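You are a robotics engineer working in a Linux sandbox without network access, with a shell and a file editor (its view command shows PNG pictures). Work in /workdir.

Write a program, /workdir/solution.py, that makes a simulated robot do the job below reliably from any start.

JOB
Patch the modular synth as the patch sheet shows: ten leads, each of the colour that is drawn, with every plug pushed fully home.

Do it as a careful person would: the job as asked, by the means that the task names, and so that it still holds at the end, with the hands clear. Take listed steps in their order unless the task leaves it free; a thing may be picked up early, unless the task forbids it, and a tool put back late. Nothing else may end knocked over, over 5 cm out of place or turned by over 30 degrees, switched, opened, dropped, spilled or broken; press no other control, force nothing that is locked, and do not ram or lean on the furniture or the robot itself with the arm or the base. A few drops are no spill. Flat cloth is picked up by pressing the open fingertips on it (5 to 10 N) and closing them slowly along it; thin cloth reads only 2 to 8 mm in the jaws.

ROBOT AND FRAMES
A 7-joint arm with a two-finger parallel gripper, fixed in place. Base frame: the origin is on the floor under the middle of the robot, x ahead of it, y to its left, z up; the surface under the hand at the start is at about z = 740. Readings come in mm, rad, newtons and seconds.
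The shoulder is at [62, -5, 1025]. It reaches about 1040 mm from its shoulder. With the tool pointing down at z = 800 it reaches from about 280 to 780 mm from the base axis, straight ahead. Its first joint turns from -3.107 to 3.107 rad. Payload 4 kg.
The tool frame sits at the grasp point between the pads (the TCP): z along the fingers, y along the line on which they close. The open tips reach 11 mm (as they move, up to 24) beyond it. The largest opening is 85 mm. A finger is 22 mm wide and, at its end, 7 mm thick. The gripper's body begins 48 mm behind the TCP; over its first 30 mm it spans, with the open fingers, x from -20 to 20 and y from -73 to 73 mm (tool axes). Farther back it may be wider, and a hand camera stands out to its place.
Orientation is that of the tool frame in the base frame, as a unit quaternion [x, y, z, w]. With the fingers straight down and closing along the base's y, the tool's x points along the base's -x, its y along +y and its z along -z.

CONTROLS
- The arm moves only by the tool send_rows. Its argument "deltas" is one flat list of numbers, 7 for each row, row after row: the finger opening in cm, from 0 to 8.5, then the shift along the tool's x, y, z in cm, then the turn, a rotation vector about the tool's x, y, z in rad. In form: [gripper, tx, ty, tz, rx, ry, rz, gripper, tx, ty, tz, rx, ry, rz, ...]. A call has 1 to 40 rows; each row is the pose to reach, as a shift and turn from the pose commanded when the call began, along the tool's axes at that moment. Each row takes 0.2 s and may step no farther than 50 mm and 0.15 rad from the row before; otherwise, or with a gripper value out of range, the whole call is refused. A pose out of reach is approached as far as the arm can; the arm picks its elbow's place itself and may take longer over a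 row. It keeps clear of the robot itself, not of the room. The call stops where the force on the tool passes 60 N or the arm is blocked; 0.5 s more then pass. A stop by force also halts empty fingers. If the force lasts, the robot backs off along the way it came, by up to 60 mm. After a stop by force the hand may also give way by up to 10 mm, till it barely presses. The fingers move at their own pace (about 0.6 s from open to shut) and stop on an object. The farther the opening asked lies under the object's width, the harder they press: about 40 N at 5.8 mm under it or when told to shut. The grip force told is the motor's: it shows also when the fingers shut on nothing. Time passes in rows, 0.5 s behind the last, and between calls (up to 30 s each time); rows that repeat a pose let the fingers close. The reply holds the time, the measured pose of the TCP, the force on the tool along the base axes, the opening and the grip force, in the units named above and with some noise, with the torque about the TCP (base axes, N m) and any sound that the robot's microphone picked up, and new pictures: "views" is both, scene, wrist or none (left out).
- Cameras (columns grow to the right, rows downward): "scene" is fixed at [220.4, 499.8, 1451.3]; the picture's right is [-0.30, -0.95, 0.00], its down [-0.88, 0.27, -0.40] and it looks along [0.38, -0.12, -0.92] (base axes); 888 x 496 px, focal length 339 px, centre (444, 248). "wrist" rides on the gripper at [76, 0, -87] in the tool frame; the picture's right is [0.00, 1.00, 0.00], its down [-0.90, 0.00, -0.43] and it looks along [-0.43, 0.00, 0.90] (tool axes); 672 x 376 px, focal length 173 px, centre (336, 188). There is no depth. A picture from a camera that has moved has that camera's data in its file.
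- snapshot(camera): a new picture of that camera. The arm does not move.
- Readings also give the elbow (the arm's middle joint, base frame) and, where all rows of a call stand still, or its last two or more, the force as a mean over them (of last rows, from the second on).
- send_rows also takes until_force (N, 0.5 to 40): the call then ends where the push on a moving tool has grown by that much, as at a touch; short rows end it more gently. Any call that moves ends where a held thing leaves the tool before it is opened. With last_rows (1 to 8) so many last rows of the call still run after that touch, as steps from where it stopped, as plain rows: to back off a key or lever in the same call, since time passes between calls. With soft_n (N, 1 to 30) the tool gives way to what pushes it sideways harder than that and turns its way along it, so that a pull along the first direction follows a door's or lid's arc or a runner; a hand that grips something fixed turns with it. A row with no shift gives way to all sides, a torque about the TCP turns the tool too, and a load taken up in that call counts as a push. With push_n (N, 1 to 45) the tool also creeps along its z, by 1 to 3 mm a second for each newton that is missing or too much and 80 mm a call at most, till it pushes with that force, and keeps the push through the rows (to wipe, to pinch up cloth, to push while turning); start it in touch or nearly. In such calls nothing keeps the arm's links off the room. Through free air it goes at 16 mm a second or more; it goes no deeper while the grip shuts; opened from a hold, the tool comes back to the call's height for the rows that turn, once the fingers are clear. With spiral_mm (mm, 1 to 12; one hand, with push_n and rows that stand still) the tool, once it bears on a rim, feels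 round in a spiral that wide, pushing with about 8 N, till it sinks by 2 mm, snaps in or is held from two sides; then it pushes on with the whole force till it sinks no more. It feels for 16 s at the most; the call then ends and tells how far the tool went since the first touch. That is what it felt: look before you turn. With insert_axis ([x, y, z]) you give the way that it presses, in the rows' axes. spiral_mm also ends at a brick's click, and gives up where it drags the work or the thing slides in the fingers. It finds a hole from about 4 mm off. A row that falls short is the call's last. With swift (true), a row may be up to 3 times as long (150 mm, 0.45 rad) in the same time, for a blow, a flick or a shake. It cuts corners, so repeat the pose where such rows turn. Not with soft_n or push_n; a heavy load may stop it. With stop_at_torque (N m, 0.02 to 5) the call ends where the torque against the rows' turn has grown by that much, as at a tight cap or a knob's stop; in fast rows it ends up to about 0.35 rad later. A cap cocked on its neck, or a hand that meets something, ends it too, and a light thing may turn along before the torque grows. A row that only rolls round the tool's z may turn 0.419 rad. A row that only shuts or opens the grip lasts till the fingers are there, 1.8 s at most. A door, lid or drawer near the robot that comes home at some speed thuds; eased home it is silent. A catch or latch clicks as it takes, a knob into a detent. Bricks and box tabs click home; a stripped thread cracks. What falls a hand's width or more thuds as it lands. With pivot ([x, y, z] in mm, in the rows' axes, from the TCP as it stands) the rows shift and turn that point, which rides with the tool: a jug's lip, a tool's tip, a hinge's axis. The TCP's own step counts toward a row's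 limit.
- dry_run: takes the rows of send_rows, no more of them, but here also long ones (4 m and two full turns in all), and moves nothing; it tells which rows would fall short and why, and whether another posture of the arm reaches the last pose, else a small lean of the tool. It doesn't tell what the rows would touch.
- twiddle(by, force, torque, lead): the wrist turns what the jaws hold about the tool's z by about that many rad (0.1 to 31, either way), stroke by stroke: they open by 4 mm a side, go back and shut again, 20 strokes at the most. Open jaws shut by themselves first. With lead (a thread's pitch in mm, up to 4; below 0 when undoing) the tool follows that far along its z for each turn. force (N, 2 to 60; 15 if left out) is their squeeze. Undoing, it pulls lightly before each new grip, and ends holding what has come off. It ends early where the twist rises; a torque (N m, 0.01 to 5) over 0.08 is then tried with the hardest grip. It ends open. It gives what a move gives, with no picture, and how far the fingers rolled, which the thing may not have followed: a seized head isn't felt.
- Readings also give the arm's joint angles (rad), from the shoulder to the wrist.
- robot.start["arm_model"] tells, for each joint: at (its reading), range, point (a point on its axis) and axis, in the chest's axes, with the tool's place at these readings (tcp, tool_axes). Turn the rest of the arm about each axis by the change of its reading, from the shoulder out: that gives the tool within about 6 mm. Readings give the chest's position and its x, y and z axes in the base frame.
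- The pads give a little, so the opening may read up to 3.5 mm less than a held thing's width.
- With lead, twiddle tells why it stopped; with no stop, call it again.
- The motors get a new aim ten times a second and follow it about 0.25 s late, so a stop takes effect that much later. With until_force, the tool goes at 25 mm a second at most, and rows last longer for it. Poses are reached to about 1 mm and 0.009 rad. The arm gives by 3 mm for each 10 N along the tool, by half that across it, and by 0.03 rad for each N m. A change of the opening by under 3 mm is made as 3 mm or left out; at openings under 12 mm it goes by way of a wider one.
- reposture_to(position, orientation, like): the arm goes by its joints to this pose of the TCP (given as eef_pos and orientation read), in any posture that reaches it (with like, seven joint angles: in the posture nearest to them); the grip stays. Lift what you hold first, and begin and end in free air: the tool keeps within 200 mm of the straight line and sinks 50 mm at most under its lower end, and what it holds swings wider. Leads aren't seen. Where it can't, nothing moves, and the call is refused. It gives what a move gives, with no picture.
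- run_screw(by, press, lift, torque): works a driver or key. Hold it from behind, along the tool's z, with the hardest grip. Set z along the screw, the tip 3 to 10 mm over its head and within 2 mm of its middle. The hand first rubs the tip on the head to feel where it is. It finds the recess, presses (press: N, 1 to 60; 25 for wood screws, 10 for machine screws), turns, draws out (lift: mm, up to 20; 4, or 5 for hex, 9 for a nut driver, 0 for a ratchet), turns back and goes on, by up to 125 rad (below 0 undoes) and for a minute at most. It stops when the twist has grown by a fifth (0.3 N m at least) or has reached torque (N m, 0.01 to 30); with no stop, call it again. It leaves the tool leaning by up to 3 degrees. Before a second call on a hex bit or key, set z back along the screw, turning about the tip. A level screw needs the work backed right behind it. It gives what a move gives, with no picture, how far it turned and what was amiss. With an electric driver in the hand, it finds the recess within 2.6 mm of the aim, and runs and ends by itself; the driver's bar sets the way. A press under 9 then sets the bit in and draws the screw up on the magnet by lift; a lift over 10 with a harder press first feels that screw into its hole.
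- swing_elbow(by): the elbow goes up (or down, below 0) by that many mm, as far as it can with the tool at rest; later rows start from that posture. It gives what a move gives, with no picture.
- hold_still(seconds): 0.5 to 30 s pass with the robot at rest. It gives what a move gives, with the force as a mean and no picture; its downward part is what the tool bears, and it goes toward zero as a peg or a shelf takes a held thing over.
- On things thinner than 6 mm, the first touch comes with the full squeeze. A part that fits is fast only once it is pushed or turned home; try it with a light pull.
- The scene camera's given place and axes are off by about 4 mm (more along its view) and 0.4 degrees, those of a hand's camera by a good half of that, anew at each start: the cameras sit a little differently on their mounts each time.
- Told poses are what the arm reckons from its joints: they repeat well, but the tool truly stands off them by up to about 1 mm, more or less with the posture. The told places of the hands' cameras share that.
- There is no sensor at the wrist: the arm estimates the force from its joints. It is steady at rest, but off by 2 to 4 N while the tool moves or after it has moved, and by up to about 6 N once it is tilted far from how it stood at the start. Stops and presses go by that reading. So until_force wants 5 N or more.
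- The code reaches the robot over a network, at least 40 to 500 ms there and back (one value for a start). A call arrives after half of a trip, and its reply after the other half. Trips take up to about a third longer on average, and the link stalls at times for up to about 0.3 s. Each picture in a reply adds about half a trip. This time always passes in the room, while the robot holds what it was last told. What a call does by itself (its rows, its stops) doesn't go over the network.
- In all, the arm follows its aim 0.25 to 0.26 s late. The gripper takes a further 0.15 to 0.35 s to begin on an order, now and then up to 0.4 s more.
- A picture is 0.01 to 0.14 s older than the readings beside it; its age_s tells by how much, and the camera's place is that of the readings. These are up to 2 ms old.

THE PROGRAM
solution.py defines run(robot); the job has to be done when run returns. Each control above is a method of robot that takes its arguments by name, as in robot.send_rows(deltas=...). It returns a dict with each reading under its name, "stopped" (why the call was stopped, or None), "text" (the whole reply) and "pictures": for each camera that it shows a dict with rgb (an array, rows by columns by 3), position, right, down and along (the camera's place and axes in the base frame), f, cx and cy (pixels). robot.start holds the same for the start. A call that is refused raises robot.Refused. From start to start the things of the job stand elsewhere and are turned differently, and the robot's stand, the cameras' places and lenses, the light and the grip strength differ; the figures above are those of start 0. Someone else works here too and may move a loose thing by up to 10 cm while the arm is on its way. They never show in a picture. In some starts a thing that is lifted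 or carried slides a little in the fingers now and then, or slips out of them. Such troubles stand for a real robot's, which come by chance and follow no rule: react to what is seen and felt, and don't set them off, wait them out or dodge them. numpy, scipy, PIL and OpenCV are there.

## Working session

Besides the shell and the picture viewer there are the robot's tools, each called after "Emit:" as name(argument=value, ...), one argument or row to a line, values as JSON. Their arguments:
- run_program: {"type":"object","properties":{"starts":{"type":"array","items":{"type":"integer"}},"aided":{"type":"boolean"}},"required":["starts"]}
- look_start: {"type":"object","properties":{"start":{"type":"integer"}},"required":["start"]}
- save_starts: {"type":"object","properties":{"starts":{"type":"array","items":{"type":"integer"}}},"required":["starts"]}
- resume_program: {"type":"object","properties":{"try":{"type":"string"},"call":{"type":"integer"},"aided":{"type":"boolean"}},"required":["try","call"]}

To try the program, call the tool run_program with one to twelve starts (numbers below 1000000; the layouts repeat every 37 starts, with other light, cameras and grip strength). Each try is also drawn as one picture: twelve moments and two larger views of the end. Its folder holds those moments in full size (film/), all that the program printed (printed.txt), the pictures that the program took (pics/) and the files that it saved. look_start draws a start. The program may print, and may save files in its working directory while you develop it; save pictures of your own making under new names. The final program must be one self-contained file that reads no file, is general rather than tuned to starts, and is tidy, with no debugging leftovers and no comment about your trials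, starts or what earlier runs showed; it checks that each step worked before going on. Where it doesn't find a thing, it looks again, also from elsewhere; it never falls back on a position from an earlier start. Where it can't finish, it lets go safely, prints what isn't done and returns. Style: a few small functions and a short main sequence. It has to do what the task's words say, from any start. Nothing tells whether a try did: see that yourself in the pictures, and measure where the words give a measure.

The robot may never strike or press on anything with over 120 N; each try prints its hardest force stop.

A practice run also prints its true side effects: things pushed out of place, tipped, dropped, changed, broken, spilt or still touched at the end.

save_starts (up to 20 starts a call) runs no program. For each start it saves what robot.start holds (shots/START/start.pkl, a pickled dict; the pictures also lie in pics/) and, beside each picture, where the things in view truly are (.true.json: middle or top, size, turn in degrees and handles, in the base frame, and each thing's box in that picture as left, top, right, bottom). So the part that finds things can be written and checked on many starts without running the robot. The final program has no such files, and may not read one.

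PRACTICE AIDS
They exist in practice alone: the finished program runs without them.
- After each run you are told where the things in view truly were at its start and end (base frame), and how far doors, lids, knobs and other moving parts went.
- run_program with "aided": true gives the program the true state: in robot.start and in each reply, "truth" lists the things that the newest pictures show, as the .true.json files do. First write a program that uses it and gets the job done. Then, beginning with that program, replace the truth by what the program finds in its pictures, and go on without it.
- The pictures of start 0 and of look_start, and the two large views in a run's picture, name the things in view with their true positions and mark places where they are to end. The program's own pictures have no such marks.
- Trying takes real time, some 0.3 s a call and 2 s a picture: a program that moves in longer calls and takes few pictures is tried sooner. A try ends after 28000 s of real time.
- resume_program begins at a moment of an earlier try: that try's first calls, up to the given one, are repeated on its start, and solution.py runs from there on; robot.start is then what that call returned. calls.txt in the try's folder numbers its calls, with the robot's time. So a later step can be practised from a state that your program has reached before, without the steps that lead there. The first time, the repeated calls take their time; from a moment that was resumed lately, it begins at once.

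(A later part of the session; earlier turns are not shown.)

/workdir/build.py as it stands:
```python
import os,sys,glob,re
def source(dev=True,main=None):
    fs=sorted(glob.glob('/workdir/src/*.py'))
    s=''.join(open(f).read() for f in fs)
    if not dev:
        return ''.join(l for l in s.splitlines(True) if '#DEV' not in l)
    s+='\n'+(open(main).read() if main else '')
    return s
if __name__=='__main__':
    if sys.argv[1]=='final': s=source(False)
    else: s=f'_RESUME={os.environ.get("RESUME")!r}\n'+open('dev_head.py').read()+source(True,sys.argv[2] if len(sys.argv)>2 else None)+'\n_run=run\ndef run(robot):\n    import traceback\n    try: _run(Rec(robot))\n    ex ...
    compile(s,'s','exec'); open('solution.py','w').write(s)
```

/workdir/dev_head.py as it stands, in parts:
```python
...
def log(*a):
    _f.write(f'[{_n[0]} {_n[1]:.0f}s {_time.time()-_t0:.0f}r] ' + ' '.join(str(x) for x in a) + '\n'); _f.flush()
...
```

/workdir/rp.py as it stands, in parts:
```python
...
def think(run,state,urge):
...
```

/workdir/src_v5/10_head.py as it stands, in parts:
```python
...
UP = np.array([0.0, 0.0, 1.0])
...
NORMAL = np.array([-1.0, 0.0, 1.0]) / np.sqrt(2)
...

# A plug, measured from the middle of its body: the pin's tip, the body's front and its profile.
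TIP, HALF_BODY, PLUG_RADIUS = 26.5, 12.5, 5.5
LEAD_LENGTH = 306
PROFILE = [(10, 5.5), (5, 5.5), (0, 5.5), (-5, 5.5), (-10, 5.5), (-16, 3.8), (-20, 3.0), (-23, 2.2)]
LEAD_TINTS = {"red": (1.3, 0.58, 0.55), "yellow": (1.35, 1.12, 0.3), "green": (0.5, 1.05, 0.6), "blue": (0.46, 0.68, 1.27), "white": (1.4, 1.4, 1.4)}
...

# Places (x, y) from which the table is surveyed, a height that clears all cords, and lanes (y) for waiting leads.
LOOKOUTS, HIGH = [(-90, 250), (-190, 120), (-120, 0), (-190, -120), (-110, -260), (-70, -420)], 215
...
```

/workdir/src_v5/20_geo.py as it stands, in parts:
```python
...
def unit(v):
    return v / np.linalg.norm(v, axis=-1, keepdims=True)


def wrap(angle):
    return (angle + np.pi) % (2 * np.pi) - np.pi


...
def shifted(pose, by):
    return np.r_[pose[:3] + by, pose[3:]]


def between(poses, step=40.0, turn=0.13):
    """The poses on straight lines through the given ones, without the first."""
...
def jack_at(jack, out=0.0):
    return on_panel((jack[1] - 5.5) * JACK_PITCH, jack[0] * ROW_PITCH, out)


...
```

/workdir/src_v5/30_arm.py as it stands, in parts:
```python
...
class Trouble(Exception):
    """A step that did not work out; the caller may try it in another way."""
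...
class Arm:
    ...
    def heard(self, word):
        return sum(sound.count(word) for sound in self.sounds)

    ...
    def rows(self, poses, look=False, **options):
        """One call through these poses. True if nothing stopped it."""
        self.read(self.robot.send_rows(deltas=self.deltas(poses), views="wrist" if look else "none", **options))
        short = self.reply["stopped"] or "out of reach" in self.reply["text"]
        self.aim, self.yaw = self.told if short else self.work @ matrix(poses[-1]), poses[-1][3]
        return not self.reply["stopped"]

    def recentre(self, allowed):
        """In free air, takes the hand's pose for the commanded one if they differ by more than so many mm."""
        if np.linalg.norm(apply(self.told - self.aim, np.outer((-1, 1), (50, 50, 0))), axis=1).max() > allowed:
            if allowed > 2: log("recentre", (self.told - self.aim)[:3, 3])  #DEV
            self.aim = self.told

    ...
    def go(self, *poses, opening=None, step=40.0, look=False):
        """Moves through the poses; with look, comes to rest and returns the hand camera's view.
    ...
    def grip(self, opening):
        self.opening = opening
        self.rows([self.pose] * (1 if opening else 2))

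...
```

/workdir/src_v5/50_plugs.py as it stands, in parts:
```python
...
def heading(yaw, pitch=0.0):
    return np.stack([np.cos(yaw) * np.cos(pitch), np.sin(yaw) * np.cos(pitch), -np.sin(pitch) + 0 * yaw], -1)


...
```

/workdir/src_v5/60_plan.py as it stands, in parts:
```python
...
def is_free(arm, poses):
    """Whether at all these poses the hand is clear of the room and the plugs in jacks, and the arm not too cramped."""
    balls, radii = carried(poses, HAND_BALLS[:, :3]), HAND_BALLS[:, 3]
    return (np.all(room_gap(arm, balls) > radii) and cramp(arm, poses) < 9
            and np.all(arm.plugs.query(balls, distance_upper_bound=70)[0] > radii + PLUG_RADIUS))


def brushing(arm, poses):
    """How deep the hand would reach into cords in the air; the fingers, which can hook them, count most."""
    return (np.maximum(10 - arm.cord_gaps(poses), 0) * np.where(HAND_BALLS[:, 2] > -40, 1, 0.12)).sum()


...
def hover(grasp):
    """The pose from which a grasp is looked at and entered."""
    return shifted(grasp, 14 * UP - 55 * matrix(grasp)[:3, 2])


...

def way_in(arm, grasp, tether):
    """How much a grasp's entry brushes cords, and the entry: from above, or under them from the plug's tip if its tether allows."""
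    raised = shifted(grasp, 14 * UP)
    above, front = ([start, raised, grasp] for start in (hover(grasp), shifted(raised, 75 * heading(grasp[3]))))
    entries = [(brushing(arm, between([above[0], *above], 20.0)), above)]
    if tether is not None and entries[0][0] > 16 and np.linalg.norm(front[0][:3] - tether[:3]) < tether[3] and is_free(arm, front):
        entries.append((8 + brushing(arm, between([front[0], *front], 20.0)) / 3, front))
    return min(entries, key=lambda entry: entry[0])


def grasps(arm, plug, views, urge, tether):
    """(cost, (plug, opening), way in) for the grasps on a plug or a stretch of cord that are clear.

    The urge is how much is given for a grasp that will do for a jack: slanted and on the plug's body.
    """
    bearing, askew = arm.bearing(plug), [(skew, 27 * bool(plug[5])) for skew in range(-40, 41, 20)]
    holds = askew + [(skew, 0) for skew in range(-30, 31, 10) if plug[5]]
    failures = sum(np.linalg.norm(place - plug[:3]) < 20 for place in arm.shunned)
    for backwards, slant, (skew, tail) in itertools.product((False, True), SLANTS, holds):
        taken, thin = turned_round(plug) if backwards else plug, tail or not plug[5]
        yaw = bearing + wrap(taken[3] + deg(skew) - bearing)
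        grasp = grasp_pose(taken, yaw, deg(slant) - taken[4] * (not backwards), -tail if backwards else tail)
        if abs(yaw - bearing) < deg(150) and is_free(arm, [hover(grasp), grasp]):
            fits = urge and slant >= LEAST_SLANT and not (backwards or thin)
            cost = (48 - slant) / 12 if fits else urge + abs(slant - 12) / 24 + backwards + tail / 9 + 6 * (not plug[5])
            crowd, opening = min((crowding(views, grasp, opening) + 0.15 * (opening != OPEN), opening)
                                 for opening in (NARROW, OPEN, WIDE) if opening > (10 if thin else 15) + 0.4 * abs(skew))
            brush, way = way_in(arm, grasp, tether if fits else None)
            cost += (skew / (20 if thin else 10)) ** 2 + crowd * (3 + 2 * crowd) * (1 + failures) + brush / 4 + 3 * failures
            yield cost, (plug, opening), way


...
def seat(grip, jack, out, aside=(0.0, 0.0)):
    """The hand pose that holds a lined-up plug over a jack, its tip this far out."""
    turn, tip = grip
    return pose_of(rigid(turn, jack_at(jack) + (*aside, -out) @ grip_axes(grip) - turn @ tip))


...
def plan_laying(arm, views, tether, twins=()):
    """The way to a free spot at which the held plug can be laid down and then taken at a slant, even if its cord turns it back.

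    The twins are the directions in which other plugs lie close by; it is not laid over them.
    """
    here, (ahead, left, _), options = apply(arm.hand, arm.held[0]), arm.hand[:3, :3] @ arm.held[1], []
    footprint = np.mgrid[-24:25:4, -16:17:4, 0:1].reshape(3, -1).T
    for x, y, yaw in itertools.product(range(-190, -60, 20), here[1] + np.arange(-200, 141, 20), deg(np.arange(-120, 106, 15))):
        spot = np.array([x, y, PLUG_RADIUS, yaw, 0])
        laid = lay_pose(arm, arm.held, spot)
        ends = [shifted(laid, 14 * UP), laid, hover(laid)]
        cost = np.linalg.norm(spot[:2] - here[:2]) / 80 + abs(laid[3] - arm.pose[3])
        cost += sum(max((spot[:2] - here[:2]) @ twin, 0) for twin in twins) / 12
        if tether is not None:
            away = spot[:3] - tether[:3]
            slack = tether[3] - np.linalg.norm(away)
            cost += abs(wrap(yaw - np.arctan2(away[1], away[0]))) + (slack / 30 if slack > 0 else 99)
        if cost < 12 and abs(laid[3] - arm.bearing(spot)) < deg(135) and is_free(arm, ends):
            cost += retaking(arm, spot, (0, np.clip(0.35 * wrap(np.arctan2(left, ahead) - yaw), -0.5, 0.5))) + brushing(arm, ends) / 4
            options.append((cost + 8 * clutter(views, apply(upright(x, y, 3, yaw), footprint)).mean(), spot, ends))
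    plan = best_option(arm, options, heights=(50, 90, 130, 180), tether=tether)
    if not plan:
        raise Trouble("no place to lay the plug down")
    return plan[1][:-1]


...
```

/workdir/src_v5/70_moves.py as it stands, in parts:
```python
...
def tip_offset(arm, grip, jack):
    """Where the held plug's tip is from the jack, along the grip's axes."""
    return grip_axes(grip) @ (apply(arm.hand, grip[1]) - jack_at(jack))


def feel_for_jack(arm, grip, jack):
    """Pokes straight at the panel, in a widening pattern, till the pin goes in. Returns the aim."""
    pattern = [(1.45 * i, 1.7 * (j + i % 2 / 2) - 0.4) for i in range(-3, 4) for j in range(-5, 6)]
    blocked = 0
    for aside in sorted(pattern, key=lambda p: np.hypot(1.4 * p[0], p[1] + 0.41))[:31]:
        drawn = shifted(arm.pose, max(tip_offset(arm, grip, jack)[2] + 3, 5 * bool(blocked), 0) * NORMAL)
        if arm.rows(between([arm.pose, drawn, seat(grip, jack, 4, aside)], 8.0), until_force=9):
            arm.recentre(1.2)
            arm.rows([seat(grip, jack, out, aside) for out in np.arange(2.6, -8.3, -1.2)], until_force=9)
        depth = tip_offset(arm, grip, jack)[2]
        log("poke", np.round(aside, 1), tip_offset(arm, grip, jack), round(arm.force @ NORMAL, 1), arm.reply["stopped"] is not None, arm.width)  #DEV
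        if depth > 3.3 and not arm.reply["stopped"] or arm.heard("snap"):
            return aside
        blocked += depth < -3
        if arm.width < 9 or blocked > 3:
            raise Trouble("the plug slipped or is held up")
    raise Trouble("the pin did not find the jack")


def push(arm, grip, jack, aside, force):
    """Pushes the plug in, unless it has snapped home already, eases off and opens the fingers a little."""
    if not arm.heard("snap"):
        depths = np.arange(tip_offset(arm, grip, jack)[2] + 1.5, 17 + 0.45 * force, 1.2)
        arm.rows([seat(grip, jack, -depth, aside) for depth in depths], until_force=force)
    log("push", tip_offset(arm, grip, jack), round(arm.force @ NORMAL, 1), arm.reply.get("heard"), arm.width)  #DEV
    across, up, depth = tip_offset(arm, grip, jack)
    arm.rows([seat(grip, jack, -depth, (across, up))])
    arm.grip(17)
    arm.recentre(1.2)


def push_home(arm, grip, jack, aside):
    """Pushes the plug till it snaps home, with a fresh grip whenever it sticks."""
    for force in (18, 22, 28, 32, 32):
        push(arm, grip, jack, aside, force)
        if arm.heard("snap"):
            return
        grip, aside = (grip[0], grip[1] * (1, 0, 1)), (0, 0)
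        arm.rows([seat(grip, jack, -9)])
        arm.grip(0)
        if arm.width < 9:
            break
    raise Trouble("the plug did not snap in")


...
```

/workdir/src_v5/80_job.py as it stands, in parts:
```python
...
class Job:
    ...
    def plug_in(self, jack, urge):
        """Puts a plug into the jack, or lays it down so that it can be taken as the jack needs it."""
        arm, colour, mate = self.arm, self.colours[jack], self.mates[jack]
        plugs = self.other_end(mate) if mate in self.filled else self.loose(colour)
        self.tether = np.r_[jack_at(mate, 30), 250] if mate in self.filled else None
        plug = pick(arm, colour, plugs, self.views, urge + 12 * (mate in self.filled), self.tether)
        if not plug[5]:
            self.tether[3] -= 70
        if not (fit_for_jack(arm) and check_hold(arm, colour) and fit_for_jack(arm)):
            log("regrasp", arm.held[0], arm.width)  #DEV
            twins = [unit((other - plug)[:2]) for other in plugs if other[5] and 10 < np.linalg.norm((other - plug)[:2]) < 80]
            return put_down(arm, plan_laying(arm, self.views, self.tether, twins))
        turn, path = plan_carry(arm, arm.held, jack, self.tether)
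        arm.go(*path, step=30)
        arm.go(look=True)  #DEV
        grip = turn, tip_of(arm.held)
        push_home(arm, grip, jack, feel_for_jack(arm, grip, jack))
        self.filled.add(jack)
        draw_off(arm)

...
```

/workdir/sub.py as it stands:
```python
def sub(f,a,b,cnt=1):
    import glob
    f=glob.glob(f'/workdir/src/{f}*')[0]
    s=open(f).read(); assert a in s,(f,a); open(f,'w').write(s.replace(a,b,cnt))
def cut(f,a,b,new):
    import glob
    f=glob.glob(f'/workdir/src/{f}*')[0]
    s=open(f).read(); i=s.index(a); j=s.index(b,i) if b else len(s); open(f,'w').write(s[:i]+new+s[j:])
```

```bash
cd /workdir && python3 - <<'E'
from sub import *
cut('70','def feel_for_jack','def push_home','''def feel_for_jack(arm, grip, jack):
    """Pokes straight at the panel, in a widening pattern, till the pin sinks in. Returns the aim."""
    pattern = [(1.45 * i, 1.7 * (j + i % 2 / 2) - 0.4) for i in range(-3, 4) for j in range(-5, 6)]
    blocked, touches = 0, []
    for aside in sorted(pattern, key=lambda p: np.hypot(1.4 * p[0], p[1] + 0.41))[:31]:
        drawn = shifted(arm.pose, max(tip_offset(arm, grip, jack)[2] + 3, 5 * bool(blocked), 0) * NORMAL)
        if arm.rows(between([arm.pose, drawn, seat(grip, jack, 4, aside)], 8.0), until_force=9):
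            arm.recentre(1.2)
            arm.rows([seat(grip, jack, out, aside) for out in np.arange(2.6, -8.3, -1.2)], until_force=9)
        depth = tip_offset(arm, grip, jack)[2]
        log("poke", np.round(aside, 1), tip_offset(arm, grip, jack), round(arm.force @ NORMAL, 1), arm.reply["stopped"] is not None, arm.width)  #DEV
        sunk = not arm.reply["stopped"] or touches and depth > touches[-1] + 2.5
        if arm.heard("snap") or sunk and depth > 3.3 and arm.width >= 9:
            return aside
        blocked += depth < -3
        touches += [depth] * int(depth >= -3)
        if arm.width < 9 or blocked > 3 or len(touches) > 3 and min(touches[-3:]) > touches[0] + 1.6:
            raise Trouble("the plug slipped or is held up")
    raise Trouble("the pin did not find the jack")


def push(arm, grip, jack, aside, force):
    """Pushes the plug in, unless it has snapped home already, eases off and opens the fingers a little."""
    before = tip_offset(arm, grip, jack)
    if not arm.heard("snap"):
        arm.rows([seat(grip, jack, -depth, aside) for depth in np.arange(before[2] + 1.5, 17 + 0.45 * force, 1.2)], until_force=force)
    log("push", tip_offset(arm, grip, jack), round(arm.force @ NORMAL, 1), arm.reply.get("heard"), arm.width)  #DEV
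    across, up, depth = tip_offset(arm, grip, jack)
    if not arm.heard("snap") and (depth < 5 or np.hypot(across - before[0], up - before[1]) > 3.3):
        raise Trouble("the pin is not in the jack")
    arm.rows([seat(grip, jack, -depth, (across, up))])
    arm.grip(17)
    arm.recentre(1.2)


''')
sub('60','entries[0][0] > 16','entries[0][0] > 35')
sub('60','''            slack = tether[3] - np.linalg.norm(away)
            cost += abs(wrap(yaw - np.arctan2(away[1], away[0]))) + (slack / 30 if slack > 0 else 99)
''','''            span = np.linalg.norm(away)
            cost += abs(wrap(yaw - np.arctan2(away[1], away[0]))) + abs(min(tether[3], RESTING_SPAN) - span) / 20 + 99 * (span > tether[3])
''')
sub('80','''        arm.go(look=True)  #DEV
''','')
sub('80','np.r_[jack_at(mate, 30), 250]','np.r_[jack_at(mate, 30), TAUT_SPAN]')
cut('10','# A plug, measured','PROFILE =','''# A lead: its cord's length, and how far from a jack its other end can be carried, or lie without springing back.
LEAD_LENGTH, TAUT_SPAN, RESTING_SPAN = 306, 250, 215

# A plug, measured from the middle of its body: the pin's tip, the body's front and its profile.
TIP, HALF_BODY, PLUG_RADIUS = 26.5, 12.5, 5.5
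''')
cut('10','# Places (x, y) from which',None,'''# Where the hand looks from: places (x, y) at a height that clears all cords, and poses (x, y, z, yaw, tilt) in degrees.
LOOKOUTS, HIGH = [(-90, 250), (-190, 120), (-120, 0), (-190, -120), (-110, -260), (-70, -420)], 215
PANEL_LOOKOUTS = [(-80, -60, 160, 80, 5), (-40, -120, 160, 40, 30), (-10, 0, 150, 0, 30),
                  (-90, 0, 170, 0, 10), (-40, 120, 160, -40, 30), (-80, 60, 160, -80, 5)]
SHEET_LOOKOUTS = [[(98, 70, 305), (98, 0, 305), (98, -70, 305)], [(80, 40, 290), (80, -40, 290), (110, 0, 320)]]

# Lanes (y) for waiting leads, turns (roll, tilt) that free a caught hand, and the urge of each try at a jack (see grasps).
LANES = (-560, -515, -470, -425, -380)
WRIGGLES = [(0, -15), (-30, 10), (30, 10), (0, 35), (0, 0)]
URGES = (5, 12, 24, 4, 24, 40, 4, 24, 40, 8, 24, 40, 4, 24, 8, 40)

''')
E
python3 build.py dev && python3 - <<'E'
from rp import *
for r,s,u in [('021_start10',1114,17),('021_start10',1146,24),('021_start10',1244,36),('021_start17',1084,17),('021_start20',1119,24),('021_start13',1003,17),('021_start16',271,17),('021_start5',1248,16),('021_start5',712,24)]:
    think(r,s,u)
E
```

```text
end [-206.57 -238.83    4.09]
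loose green [-204.34 -239.28    6.92   -2.1     0.58]
021_start10 1114 green (1, 7) urge 17 plug [-204.34 -239.28    6.92   -2.1     0.07    0.58] 22.0 grasp [-199. -227.   26. -110.    0.   38.] from [-225. -297.   40.] room 2.5 [-11. -14.  24.  -2.] plugs inf [-11. -14.  24.  -2.] cramp 0.0 brush 14 5
   carry [-225. -297.   80. -110.    0.   19.] [ -40. -210.  170.  -25.    0.   14.] [ -40. -210.  210.  -25.    0.   28.] [-14. -45. 196.   0.   0.  -3.] [ -4. -45. 141.   0.   0.  -3.] room 29.3 [-11.  14.  24.  -2.] plugs 23.4 [ 11. -14.  24.  -2.] cramp 0.3 brush 0 0
end [-177.81 -209.96    2.82]
loose green [-176.71 -210.25    7.22   -2.28    0.6 ]
021_start10 1146 green (1, 7) urge 24 plug [-176.71 -210.25    7.22   -2.28    0.05    0.6 ] 22.0 grasp [-169. -201.   27. -130.    0.   33.] from [-218. -258.   41.] room 2.5 [-11. -14.  24.  -2.] plugs inf [-11. -14.  24.  -2.] cramp 0.0 brush 20 5
   carry [ -40. -210.  210.  -25.    0.   28.] [-13. -45. 195.   0.   0.  -9.] [ -3. -45. 140.   0.   0.  -9.] room 28.6 [-11. -14.  24.  -2.] plugs 22.5 [ 11. -14.  24.  -2.] cramp 0.3 brush 0 0
end [-110.82 -229.67    6.14]
loose green [-112.56 -227.26    6.6    -1.9     0.58]
021_start10 1244 green (1, 7) urge 36 plug [-112.56 -227.26    6.6    -1.9     0.01    0.58] 22.0 grasp [-108. -215.   26. -109.    0.   35.] from [-133. -286.   40.] room 2.5 [-11. -14.  24.  -2.] plugs 19.7 [  0. -42. -62.  27.] cramp 0.0 brush 22 7
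   carry [ -40. -210.  210.  -25.    0.   28.] [-12. -45. 196.   0.   0.  -9.] [ -2. -45. 141.   0.   0.  -9.] room 30.6 [-11. -14.  24.  -2.] plugs 22.6 [ 11. -14.  24.  -2.] cramp 0.3 brush 0 0
end [-195.43 -248.2     4.76]
loose green [-195.67 -244.31    6.21   -2.08    0.53]
021_start17 1084 green (1, 7) urge 17 plug [-195.67 -244.31    6.21   -2.08    0.04    0.53] 22.0 grasp [-188. -230.   25. -119.    0.   46.] from [-224. -296.   39.] room 2.5 [-11.  14.  24.  -2.] plugs inf [-11. -14.  24.  -2.] cramp 0.0 brush 19 5
   carry [-224. -296.   80. -119.    0.   23.] [ -40. -210.  170.  -25.    0.   14.] [ -40. -210.  210.  -25.    0.   28.] [-16. -45. 197.   0.   0.   3.] [ -6. -45. 142.   0.   0.   3.] room 29.1 [-11.  14.  24.  -2.] plugs 24.8 [ 11. -14.  24.  -2.] cramp 0.7 brush 0 0
end [-170.06 -202.13    3.05]
loose green [-168.73 -199.75    6.33   -2.22    0.5 ]
021_start20 1119 green (1, 7) urge 24 plug [-168.73 -199.75    6.33   -2.22    0.03    0.5 ] 22.0 grasp [-161. -190.   27. -127.    0.   34.] from [-206. -250.   41.] room 2.5 [-11. -14.  24.  -2.] plugs inf [-11. -14.  24.  -2.] cramp 0.0 brush 18 4
   carry [ -40. -210.  210.  -25.    0.   28.] [-12. -45. 196.   0.   0.  -9.] [ -2. -45. 141.   0.   0.  -9.] room 28.6 [-11. -14.  24.  -2.] plugs 22.7 [ 11. -14.  24.  -2.] cramp 0.2 brush 2 0
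end [-139.72 -213.33    1.36]
loose red [-139.93 -212.22    6.49   -1.82    0.68] [-135.83 -219.68   19.27   -1.59    0.33] [-40.16 -37.24  54.36   1.42   0.32]
021_start13 1003 red (1, 8) urge 17 plug [-139.93 -212.22    6.49   -1.82    0.05    0.68] 22.0 grasp [-137. -200.   27. -104.    0.   33.] from [-129. -171.   87.] room 2.5 [-11. -14.  24.  -2.] plugs inf [-11. -14.  24.  -2.] cramp 0.0 brush 11 7
   carry [ -40. -180.  210.  -25.    0.   28.] [-12. -75. 196.   0.   0.  -9.] [ -2. -75. 141.   0.   0.  -9.] room 33.6 [ 11. -14.  24.  -2.] plugs 22.7 [11. 14. 24. -2.] cramp 0.3 brush 0 0
end [-121.91   66.75   26.7 ]
loose yellow [  73.42 -426.44    8.44   -0.02    0.7 ] [-212.68 -464.61    5.97   -2.71    0.57] [-127.06   68.99   20.89    2.74    0.5 ]
021_start16 271 yellow (1, 0) urge 17 plug [-127.06   68.99   20.89    2.74    0.82    0.5 ] 22.0 grasp [-127.   69.   44.  157.    0.    1.] from [-196.   99.   58.] room 21.6 [-11. -14.  24.  -2.] plugs inf [-11. -14.  24.  -2.] cramp 0.0 brush 17 3
   carry [-196.   99.   80.  157.    0.    0.] [-175.   60.  170.  -25.    0.    0.] [-175.   60.  210.  -25.    0.    0.] [-40.  60. 210. -25.   0.  28.] [-17. 165. 195.   0.   0.   3.] [ -7. 165. 140.   0.   0.   3.] room 33.8 [11. 14. 24. -2.] plugs 63.6 [-11.  14.  24.  -2.] cramp 0.0 brush 0 0
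end [-85.88   7.63 356.26]
loose blue [ -74.49 -155.27    6.85   -1.77    0.65]
021_start5 1248 blue (1, 9) urge 16 plug [ -74.49 -155.27    6.85   -1.77    0.1     0.65] 22.0 grasp [ -74. -153.   26. -101.    0.    6.] from [ -73. -147.   94.] room 2.5 [-11. -14.  24.  -2.] plugs 23.3 [  0. -42. -62.  27.] cramp 0.0 brush 0 2
   lay [-110. -165.   26.  -90.    0.   12.] 2
end [-51.36 -38.75   6.8 ]
loose yellow [-56.85 -42.19   6.24  -2.24   0.55]
021_start5 712 yellow (1, 3) urge 24 plug [-56.85 -42.19   6.24  -2.24   0.01   0.55] 22.0 grasp [ -57.  -42.   25. -128.    0.   -0.] from [-57. -43.  94.] room 2.5 [ 11. -14.  24.  -2.] plugs 23.4 [  0. -26. -36.  20.] cramp 0.0 brush 0 3
   lay [ -90. -183.   24. -105.    0.   -0.] 5
```

```bash
cd /workdir && python3 - <<'E'
from sub import *
cut('60','def way_in','def grasps','''def way_in(arm, grasp, tether):
    """How much a grasp's entry brushes cords, and the entry: from above, or from the plug's tip if its cord runs straight back."""
    raised, ahead = shifted(grasp, 14 * UP), heading(grasp[3])
    above, front = ([start, raised, grasp] for start in (hover(grasp), shifted(raised, 75 * ahead)))
    entries = [(brushing(arm, between([above[0], *above], 20.0)), above)]
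    straight = tether is not None and unit((grasp - tether[0] * np.eye(6)[0] - tether[1] * np.eye(6)[1])[:2]) @ ahead[:2] > 0.92
    if straight and entries[0][0] > 16 and np.linalg.norm(front[0][:3] - tether[:3]) < tether[3] and is_free(arm, front):
        entries.append((8 + brushing(arm, between([front[0], *front], 20.0)) / 3, front))
    return min(entries, key=lambda entry: entry[0])


''')
sub('60','unit((grasp - tether[0] * np.eye(6)[0] - tether[1] * np.eye(6)[1])[:2])','unit(grasp[:2] - tether[:2])')
E
python3 build.py dev && python3 - <<'E' | grep -v "^end\|^loose\|carry"
from rp import *
for r,s,u in [('021_start10',1114,17),('021_start10',1146,24),('021_start10',1244,36),('021_start10',1244,16),('021_start17',1084,17),('021_start20',1119,24),('021_start20',1149,36),('021_start13',1003,17),('021_start16',271,17),('021_start5',1156,17),('021_start14',1035,17),('021_start20',939,17),('021_start19',1119,17)]:
    think(r,s,u)
E
```

```text
021_start10 1114 green (1, 7) urge 17 plug [-204.34 -239.28    6.92   -2.1     0.07    0.58] 22.0 grasp [-198. -229.   27. -120.    0.   32.] from [-184. -204.   87.] room 2.5 [-11. -14.  24.  -2.] plugs inf [-11. -14.  24.  -2.] cramp 0.0 brush 17 3
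021_start10 1146 green (1, 7) urge 24 plug [-176.71 -210.25    7.22   -2.28    0.05    0.6 ] 28.0 grasp [-168. -203.   27. -150.    0.   33.] from [-233. -240.   41.] room 2.5 [-11. -14.  24.  -2.] plugs inf [-11. -14.  24.  -2.] cramp 0.0 brush 19 3
021_start10 1244 green (1, 7) urge 36 plug [-112.56 -227.26    6.6    -1.9     0.01    0.58] 28.0 grasp [-107. -216.   26. -129.    0.   35.] from [-154. -275.   40.] room 2.5 [-11. -14.  24.  -2.] plugs 9.8 [-42.   0. -94.  24.] cramp 0.0 brush 17 4
021_start10 1244 green (1, 7) urge 16 plug [-112.56 -227.26    6.6    -1.9     0.01    0.58] 28.0 grasp [-107. -216.   26. -129.    0.   35.] from [-154. -275.   40.] room 2.5 [-11. -14.  24.  -2.] plugs 9.8 [-42.   0. -94.  24.] cramp 0.0 brush 17 4
021_start17 1084 green (1, 7) urge 17 plug [-195.67 -244.31    6.21   -2.08    0.04    0.53] 22.0 grasp [-190. -234.   27. -119.    0.   34.] from [-175. -207.   86.] room 2.5 [-11. -14.  24.  -2.] plugs inf [-11. -14.  24.  -2.] cramp 0.0 brush 14 4
021_start20 1119 green (1, 7) urge 24 plug [-168.73 -199.75    6.33   -2.22    0.03    0.5 ] 28.0 grasp [-160. -191.   27. -147.    0.   34.] from [-223. -232.   41.] room 2.5 [-11. -14.  24.  -2.] plugs inf [-11. -14.  24.  -2.] cramp 0.0 brush 22 2
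021_start20 1149 green (1, 7) urge 36 plug [-110.54 -197.04    6.1    -2.11   -0.04    0.53] 22.0 grasp [-112. -200.   26. -121.    0.  -10.] from [-117. -208.   94.] room 2.5 [ 11. -14.  24.  -2.] plugs inf [-11. -14.  24.  -2.] cramp 0.0 brush 0 7
   lay [-152. -329.   26. -120.    0.  -12.] 5
021_start13 1003 red (1, 8) urge 17 plug [-139.93 -212.22    6.49   -1.82    0.05    0.68] 22.0 grasp [-137. -200.   27. -104.    0.   33.] from [-129. -171.   87.] room 2.5 [-11. -14.  24.  -2.] plugs inf [-11. -14.  24.  -2.] cramp 0.0 brush 11 7
021_start16 271 yellow (1, 0) urge 17 plug [-127.06   68.99   20.89    2.74    0.82    0.5 ] 22.0 grasp [-129.   70.   43.  157.    0.   -5.] from [-134.   72.  112.] room 20.3 [ 11. -14.  24.  -2.] plugs inf [-11. -14.  24.  -2.] cramp 0.6 brush 11 4
021_start5 1156 blue (1, 9) urge 17 plug [-112.7   -30.85    7.35   -2.42   -0.03    0.53] 28.0 grasp [-120.  -41.   26.   72.    0.   36.] from [-130.  -72.   85.] room 2.5 [-11. -14.  24.  -2.] plugs inf [-11. -14.  24.  -2.] cramp 5.8 brush 1 3
   lay [-190. -113.   26.   90.    0.   38.] 5
021_start14 1035 blue (1, 9) urge 17 plug [-155.62  -66.8     6.49   -2.56   -0.03    0.49] 22.0 grasp [-144.  -59.   26. -147.    0.   38.] from [-207. -101.   40.] room 2.5 [-11. -14.  24.  -2.] plugs 24.3 [-42.   0. -94.  24.] cramp 0.0 brush 22 6
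021_start20 939 blue (1, 9) urge 17 plug [-156.77 -111.97    6.64   -2.28    0.04    0.53] 22.0 grasp [-150. -102.   27. -120.    0.   34.] from [-188. -167.   41.] room 2.5 [-11. -14.  24.  -2.] plugs inf [-11. -14.  24.  -2.] cramp 0.0 brush 20 5
021_start19 1119 green (1, 7) urge 17 plug [-165.43 -150.98    8.93   -2.49    0.29    0.52] 22.0 grasp [-160. -146.   29. -142.    0.   19.] from [-145. -135.   95.] room 5.2 [-11. -14.  24.  -2.] plugs inf [-11. -14.  24.  -2.] cramp 0.0 brush 36 2
```

```bash
cd /workdir && python3 - <<'E'
from sub import *
cut('60','def way_in','def grasps','''def way_in(arm, grasp, tether):
    """How much a grasp's entry brushes cords, and the entry: from above, or under them from the plug's tip if a tether allows."""
    raised = shifted(grasp, 14 * UP)
    above, front = ([start, raised, grasp] for start in (hover(grasp), shifted(raised, 75 * heading(grasp[3]))))
    entries = [(brushing(arm, between([above[0], *above], 20.0)), above)]
    if tether is not None and entries[0][0] > 16 and np.linalg.norm(front[0][:3] - tether[:3]) < tether[3] and is_free(arm, front):
        entries.append((8 + brushing(arm, between([front[0], *front], 20.0)) / 3, front))
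    return min(entries, key=lambda entry: entry[0])


''')
sub('60','''    for backwards, slant, (skew, tail) in''','''    straight = tether is not None and unit(plug[:2] - tether[:2]) @ heading(plug[3])[:2] > 0.92
    for backwards, slant, (skew, tail) in''')
sub('60','tether if fits else None','tether if fits and straight else None')
E
python3 build.py dev && python3 - <<'E' | grep -v "^end\|^loose\|carry"
from rp import *
for r,s,u in [('021_start10',1114,17),('021_start10',1146,24),('021_start10',1244,36),('021_start10',1244,16),('021_start17',1084,17),('021_start20',1119,24),('021_start20',939,17)]:
    think(r,s,u)
E
```

```text
021_start10 1114 green (1, 7) urge 17 plug [-204.34 -239.28    6.92   -2.1     0.07    0.58] 22.0 grasp [-198. -229.   27. -120.    0.   32.] from [-184. -204.   87.] room 2.5 [-11. -14.  24.  -2.] plugs inf [-11. -14.  24.  -2.] cramp 0.0 brush 17 4
021_start10 1146 green (1, 7) urge 24 plug [-176.71 -210.25    7.22   -2.28    0.05    0.6 ] 22.0 grasp [-169. -201.   27. -130.    0.   33.] from [-149. -178.   87.] room 2.5 [-11. -14.  24.  -2.] plugs inf [-11. -14.  24.  -2.] cramp 0.0 brush 40 4
021_start10 1244 green (1, 7) urge 36 plug [-112.56 -227.26    6.6    -1.9     0.01    0.58] 22.0 grasp [-107. -216.   26. -119.    0.   35.] from [ -92. -188.   85.] room 2.5 [-11. -14.  24.  -2.] plugs 21.1 [-42.   0. -94.  24.] cramp 0.0 brush 39 6
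021_start10 1244 green (1, 7) urge 16 plug [-112.56 -227.26    6.6    -1.9     0.01    0.58] 22.0 grasp [-113. -227.   25. -109.    0.   -1.] from [-113. -228.   94.] room 2.5 [ 11. -14.  24.  -2.] plugs inf [-11. -14.  24.  -2.] cramp 0.0 brush 0 7
   lay [-110. -348.   24. -105.    0.    0.] 6
021_start17 1084 green (1, 7) urge 17 plug [-195.67 -244.31    6.21   -2.08    0.04    0.53] 22.0 grasp [-190. -234.   27. -119.    0.   34.] from [-175. -207.   86.] room 2.5 [-11. -14.  24.  -2.] plugs inf [-11. -14.  24.  -2.] cramp 0.0 brush 14 5
021_start20 1119 green (1, 7) urge 24 plug [-168.73 -199.75    6.33   -2.22    0.03    0.5 ] 28.0 grasp [-162. -186.   25. -107.    0.   46.] from [-150. -148.   77.] room 2.5 [-11.  14.  24.  -2.] plugs inf [-11. -14.  24.  -2.] cramp 0.0 brush 36 3
021_start20 939 blue (1, 9) urge 17 plug [-156.77 -111.97    6.64   -2.28    0.04    0.53] 22.0 grasp [-150. -102.   27. -120.    0.   34.] from [-188. -167.   41.] room 2.5 [-11. -14.  24.  -2.] plugs inf [-11. -14.  24.  -2.] cramp 0.0 brush 20 5
```

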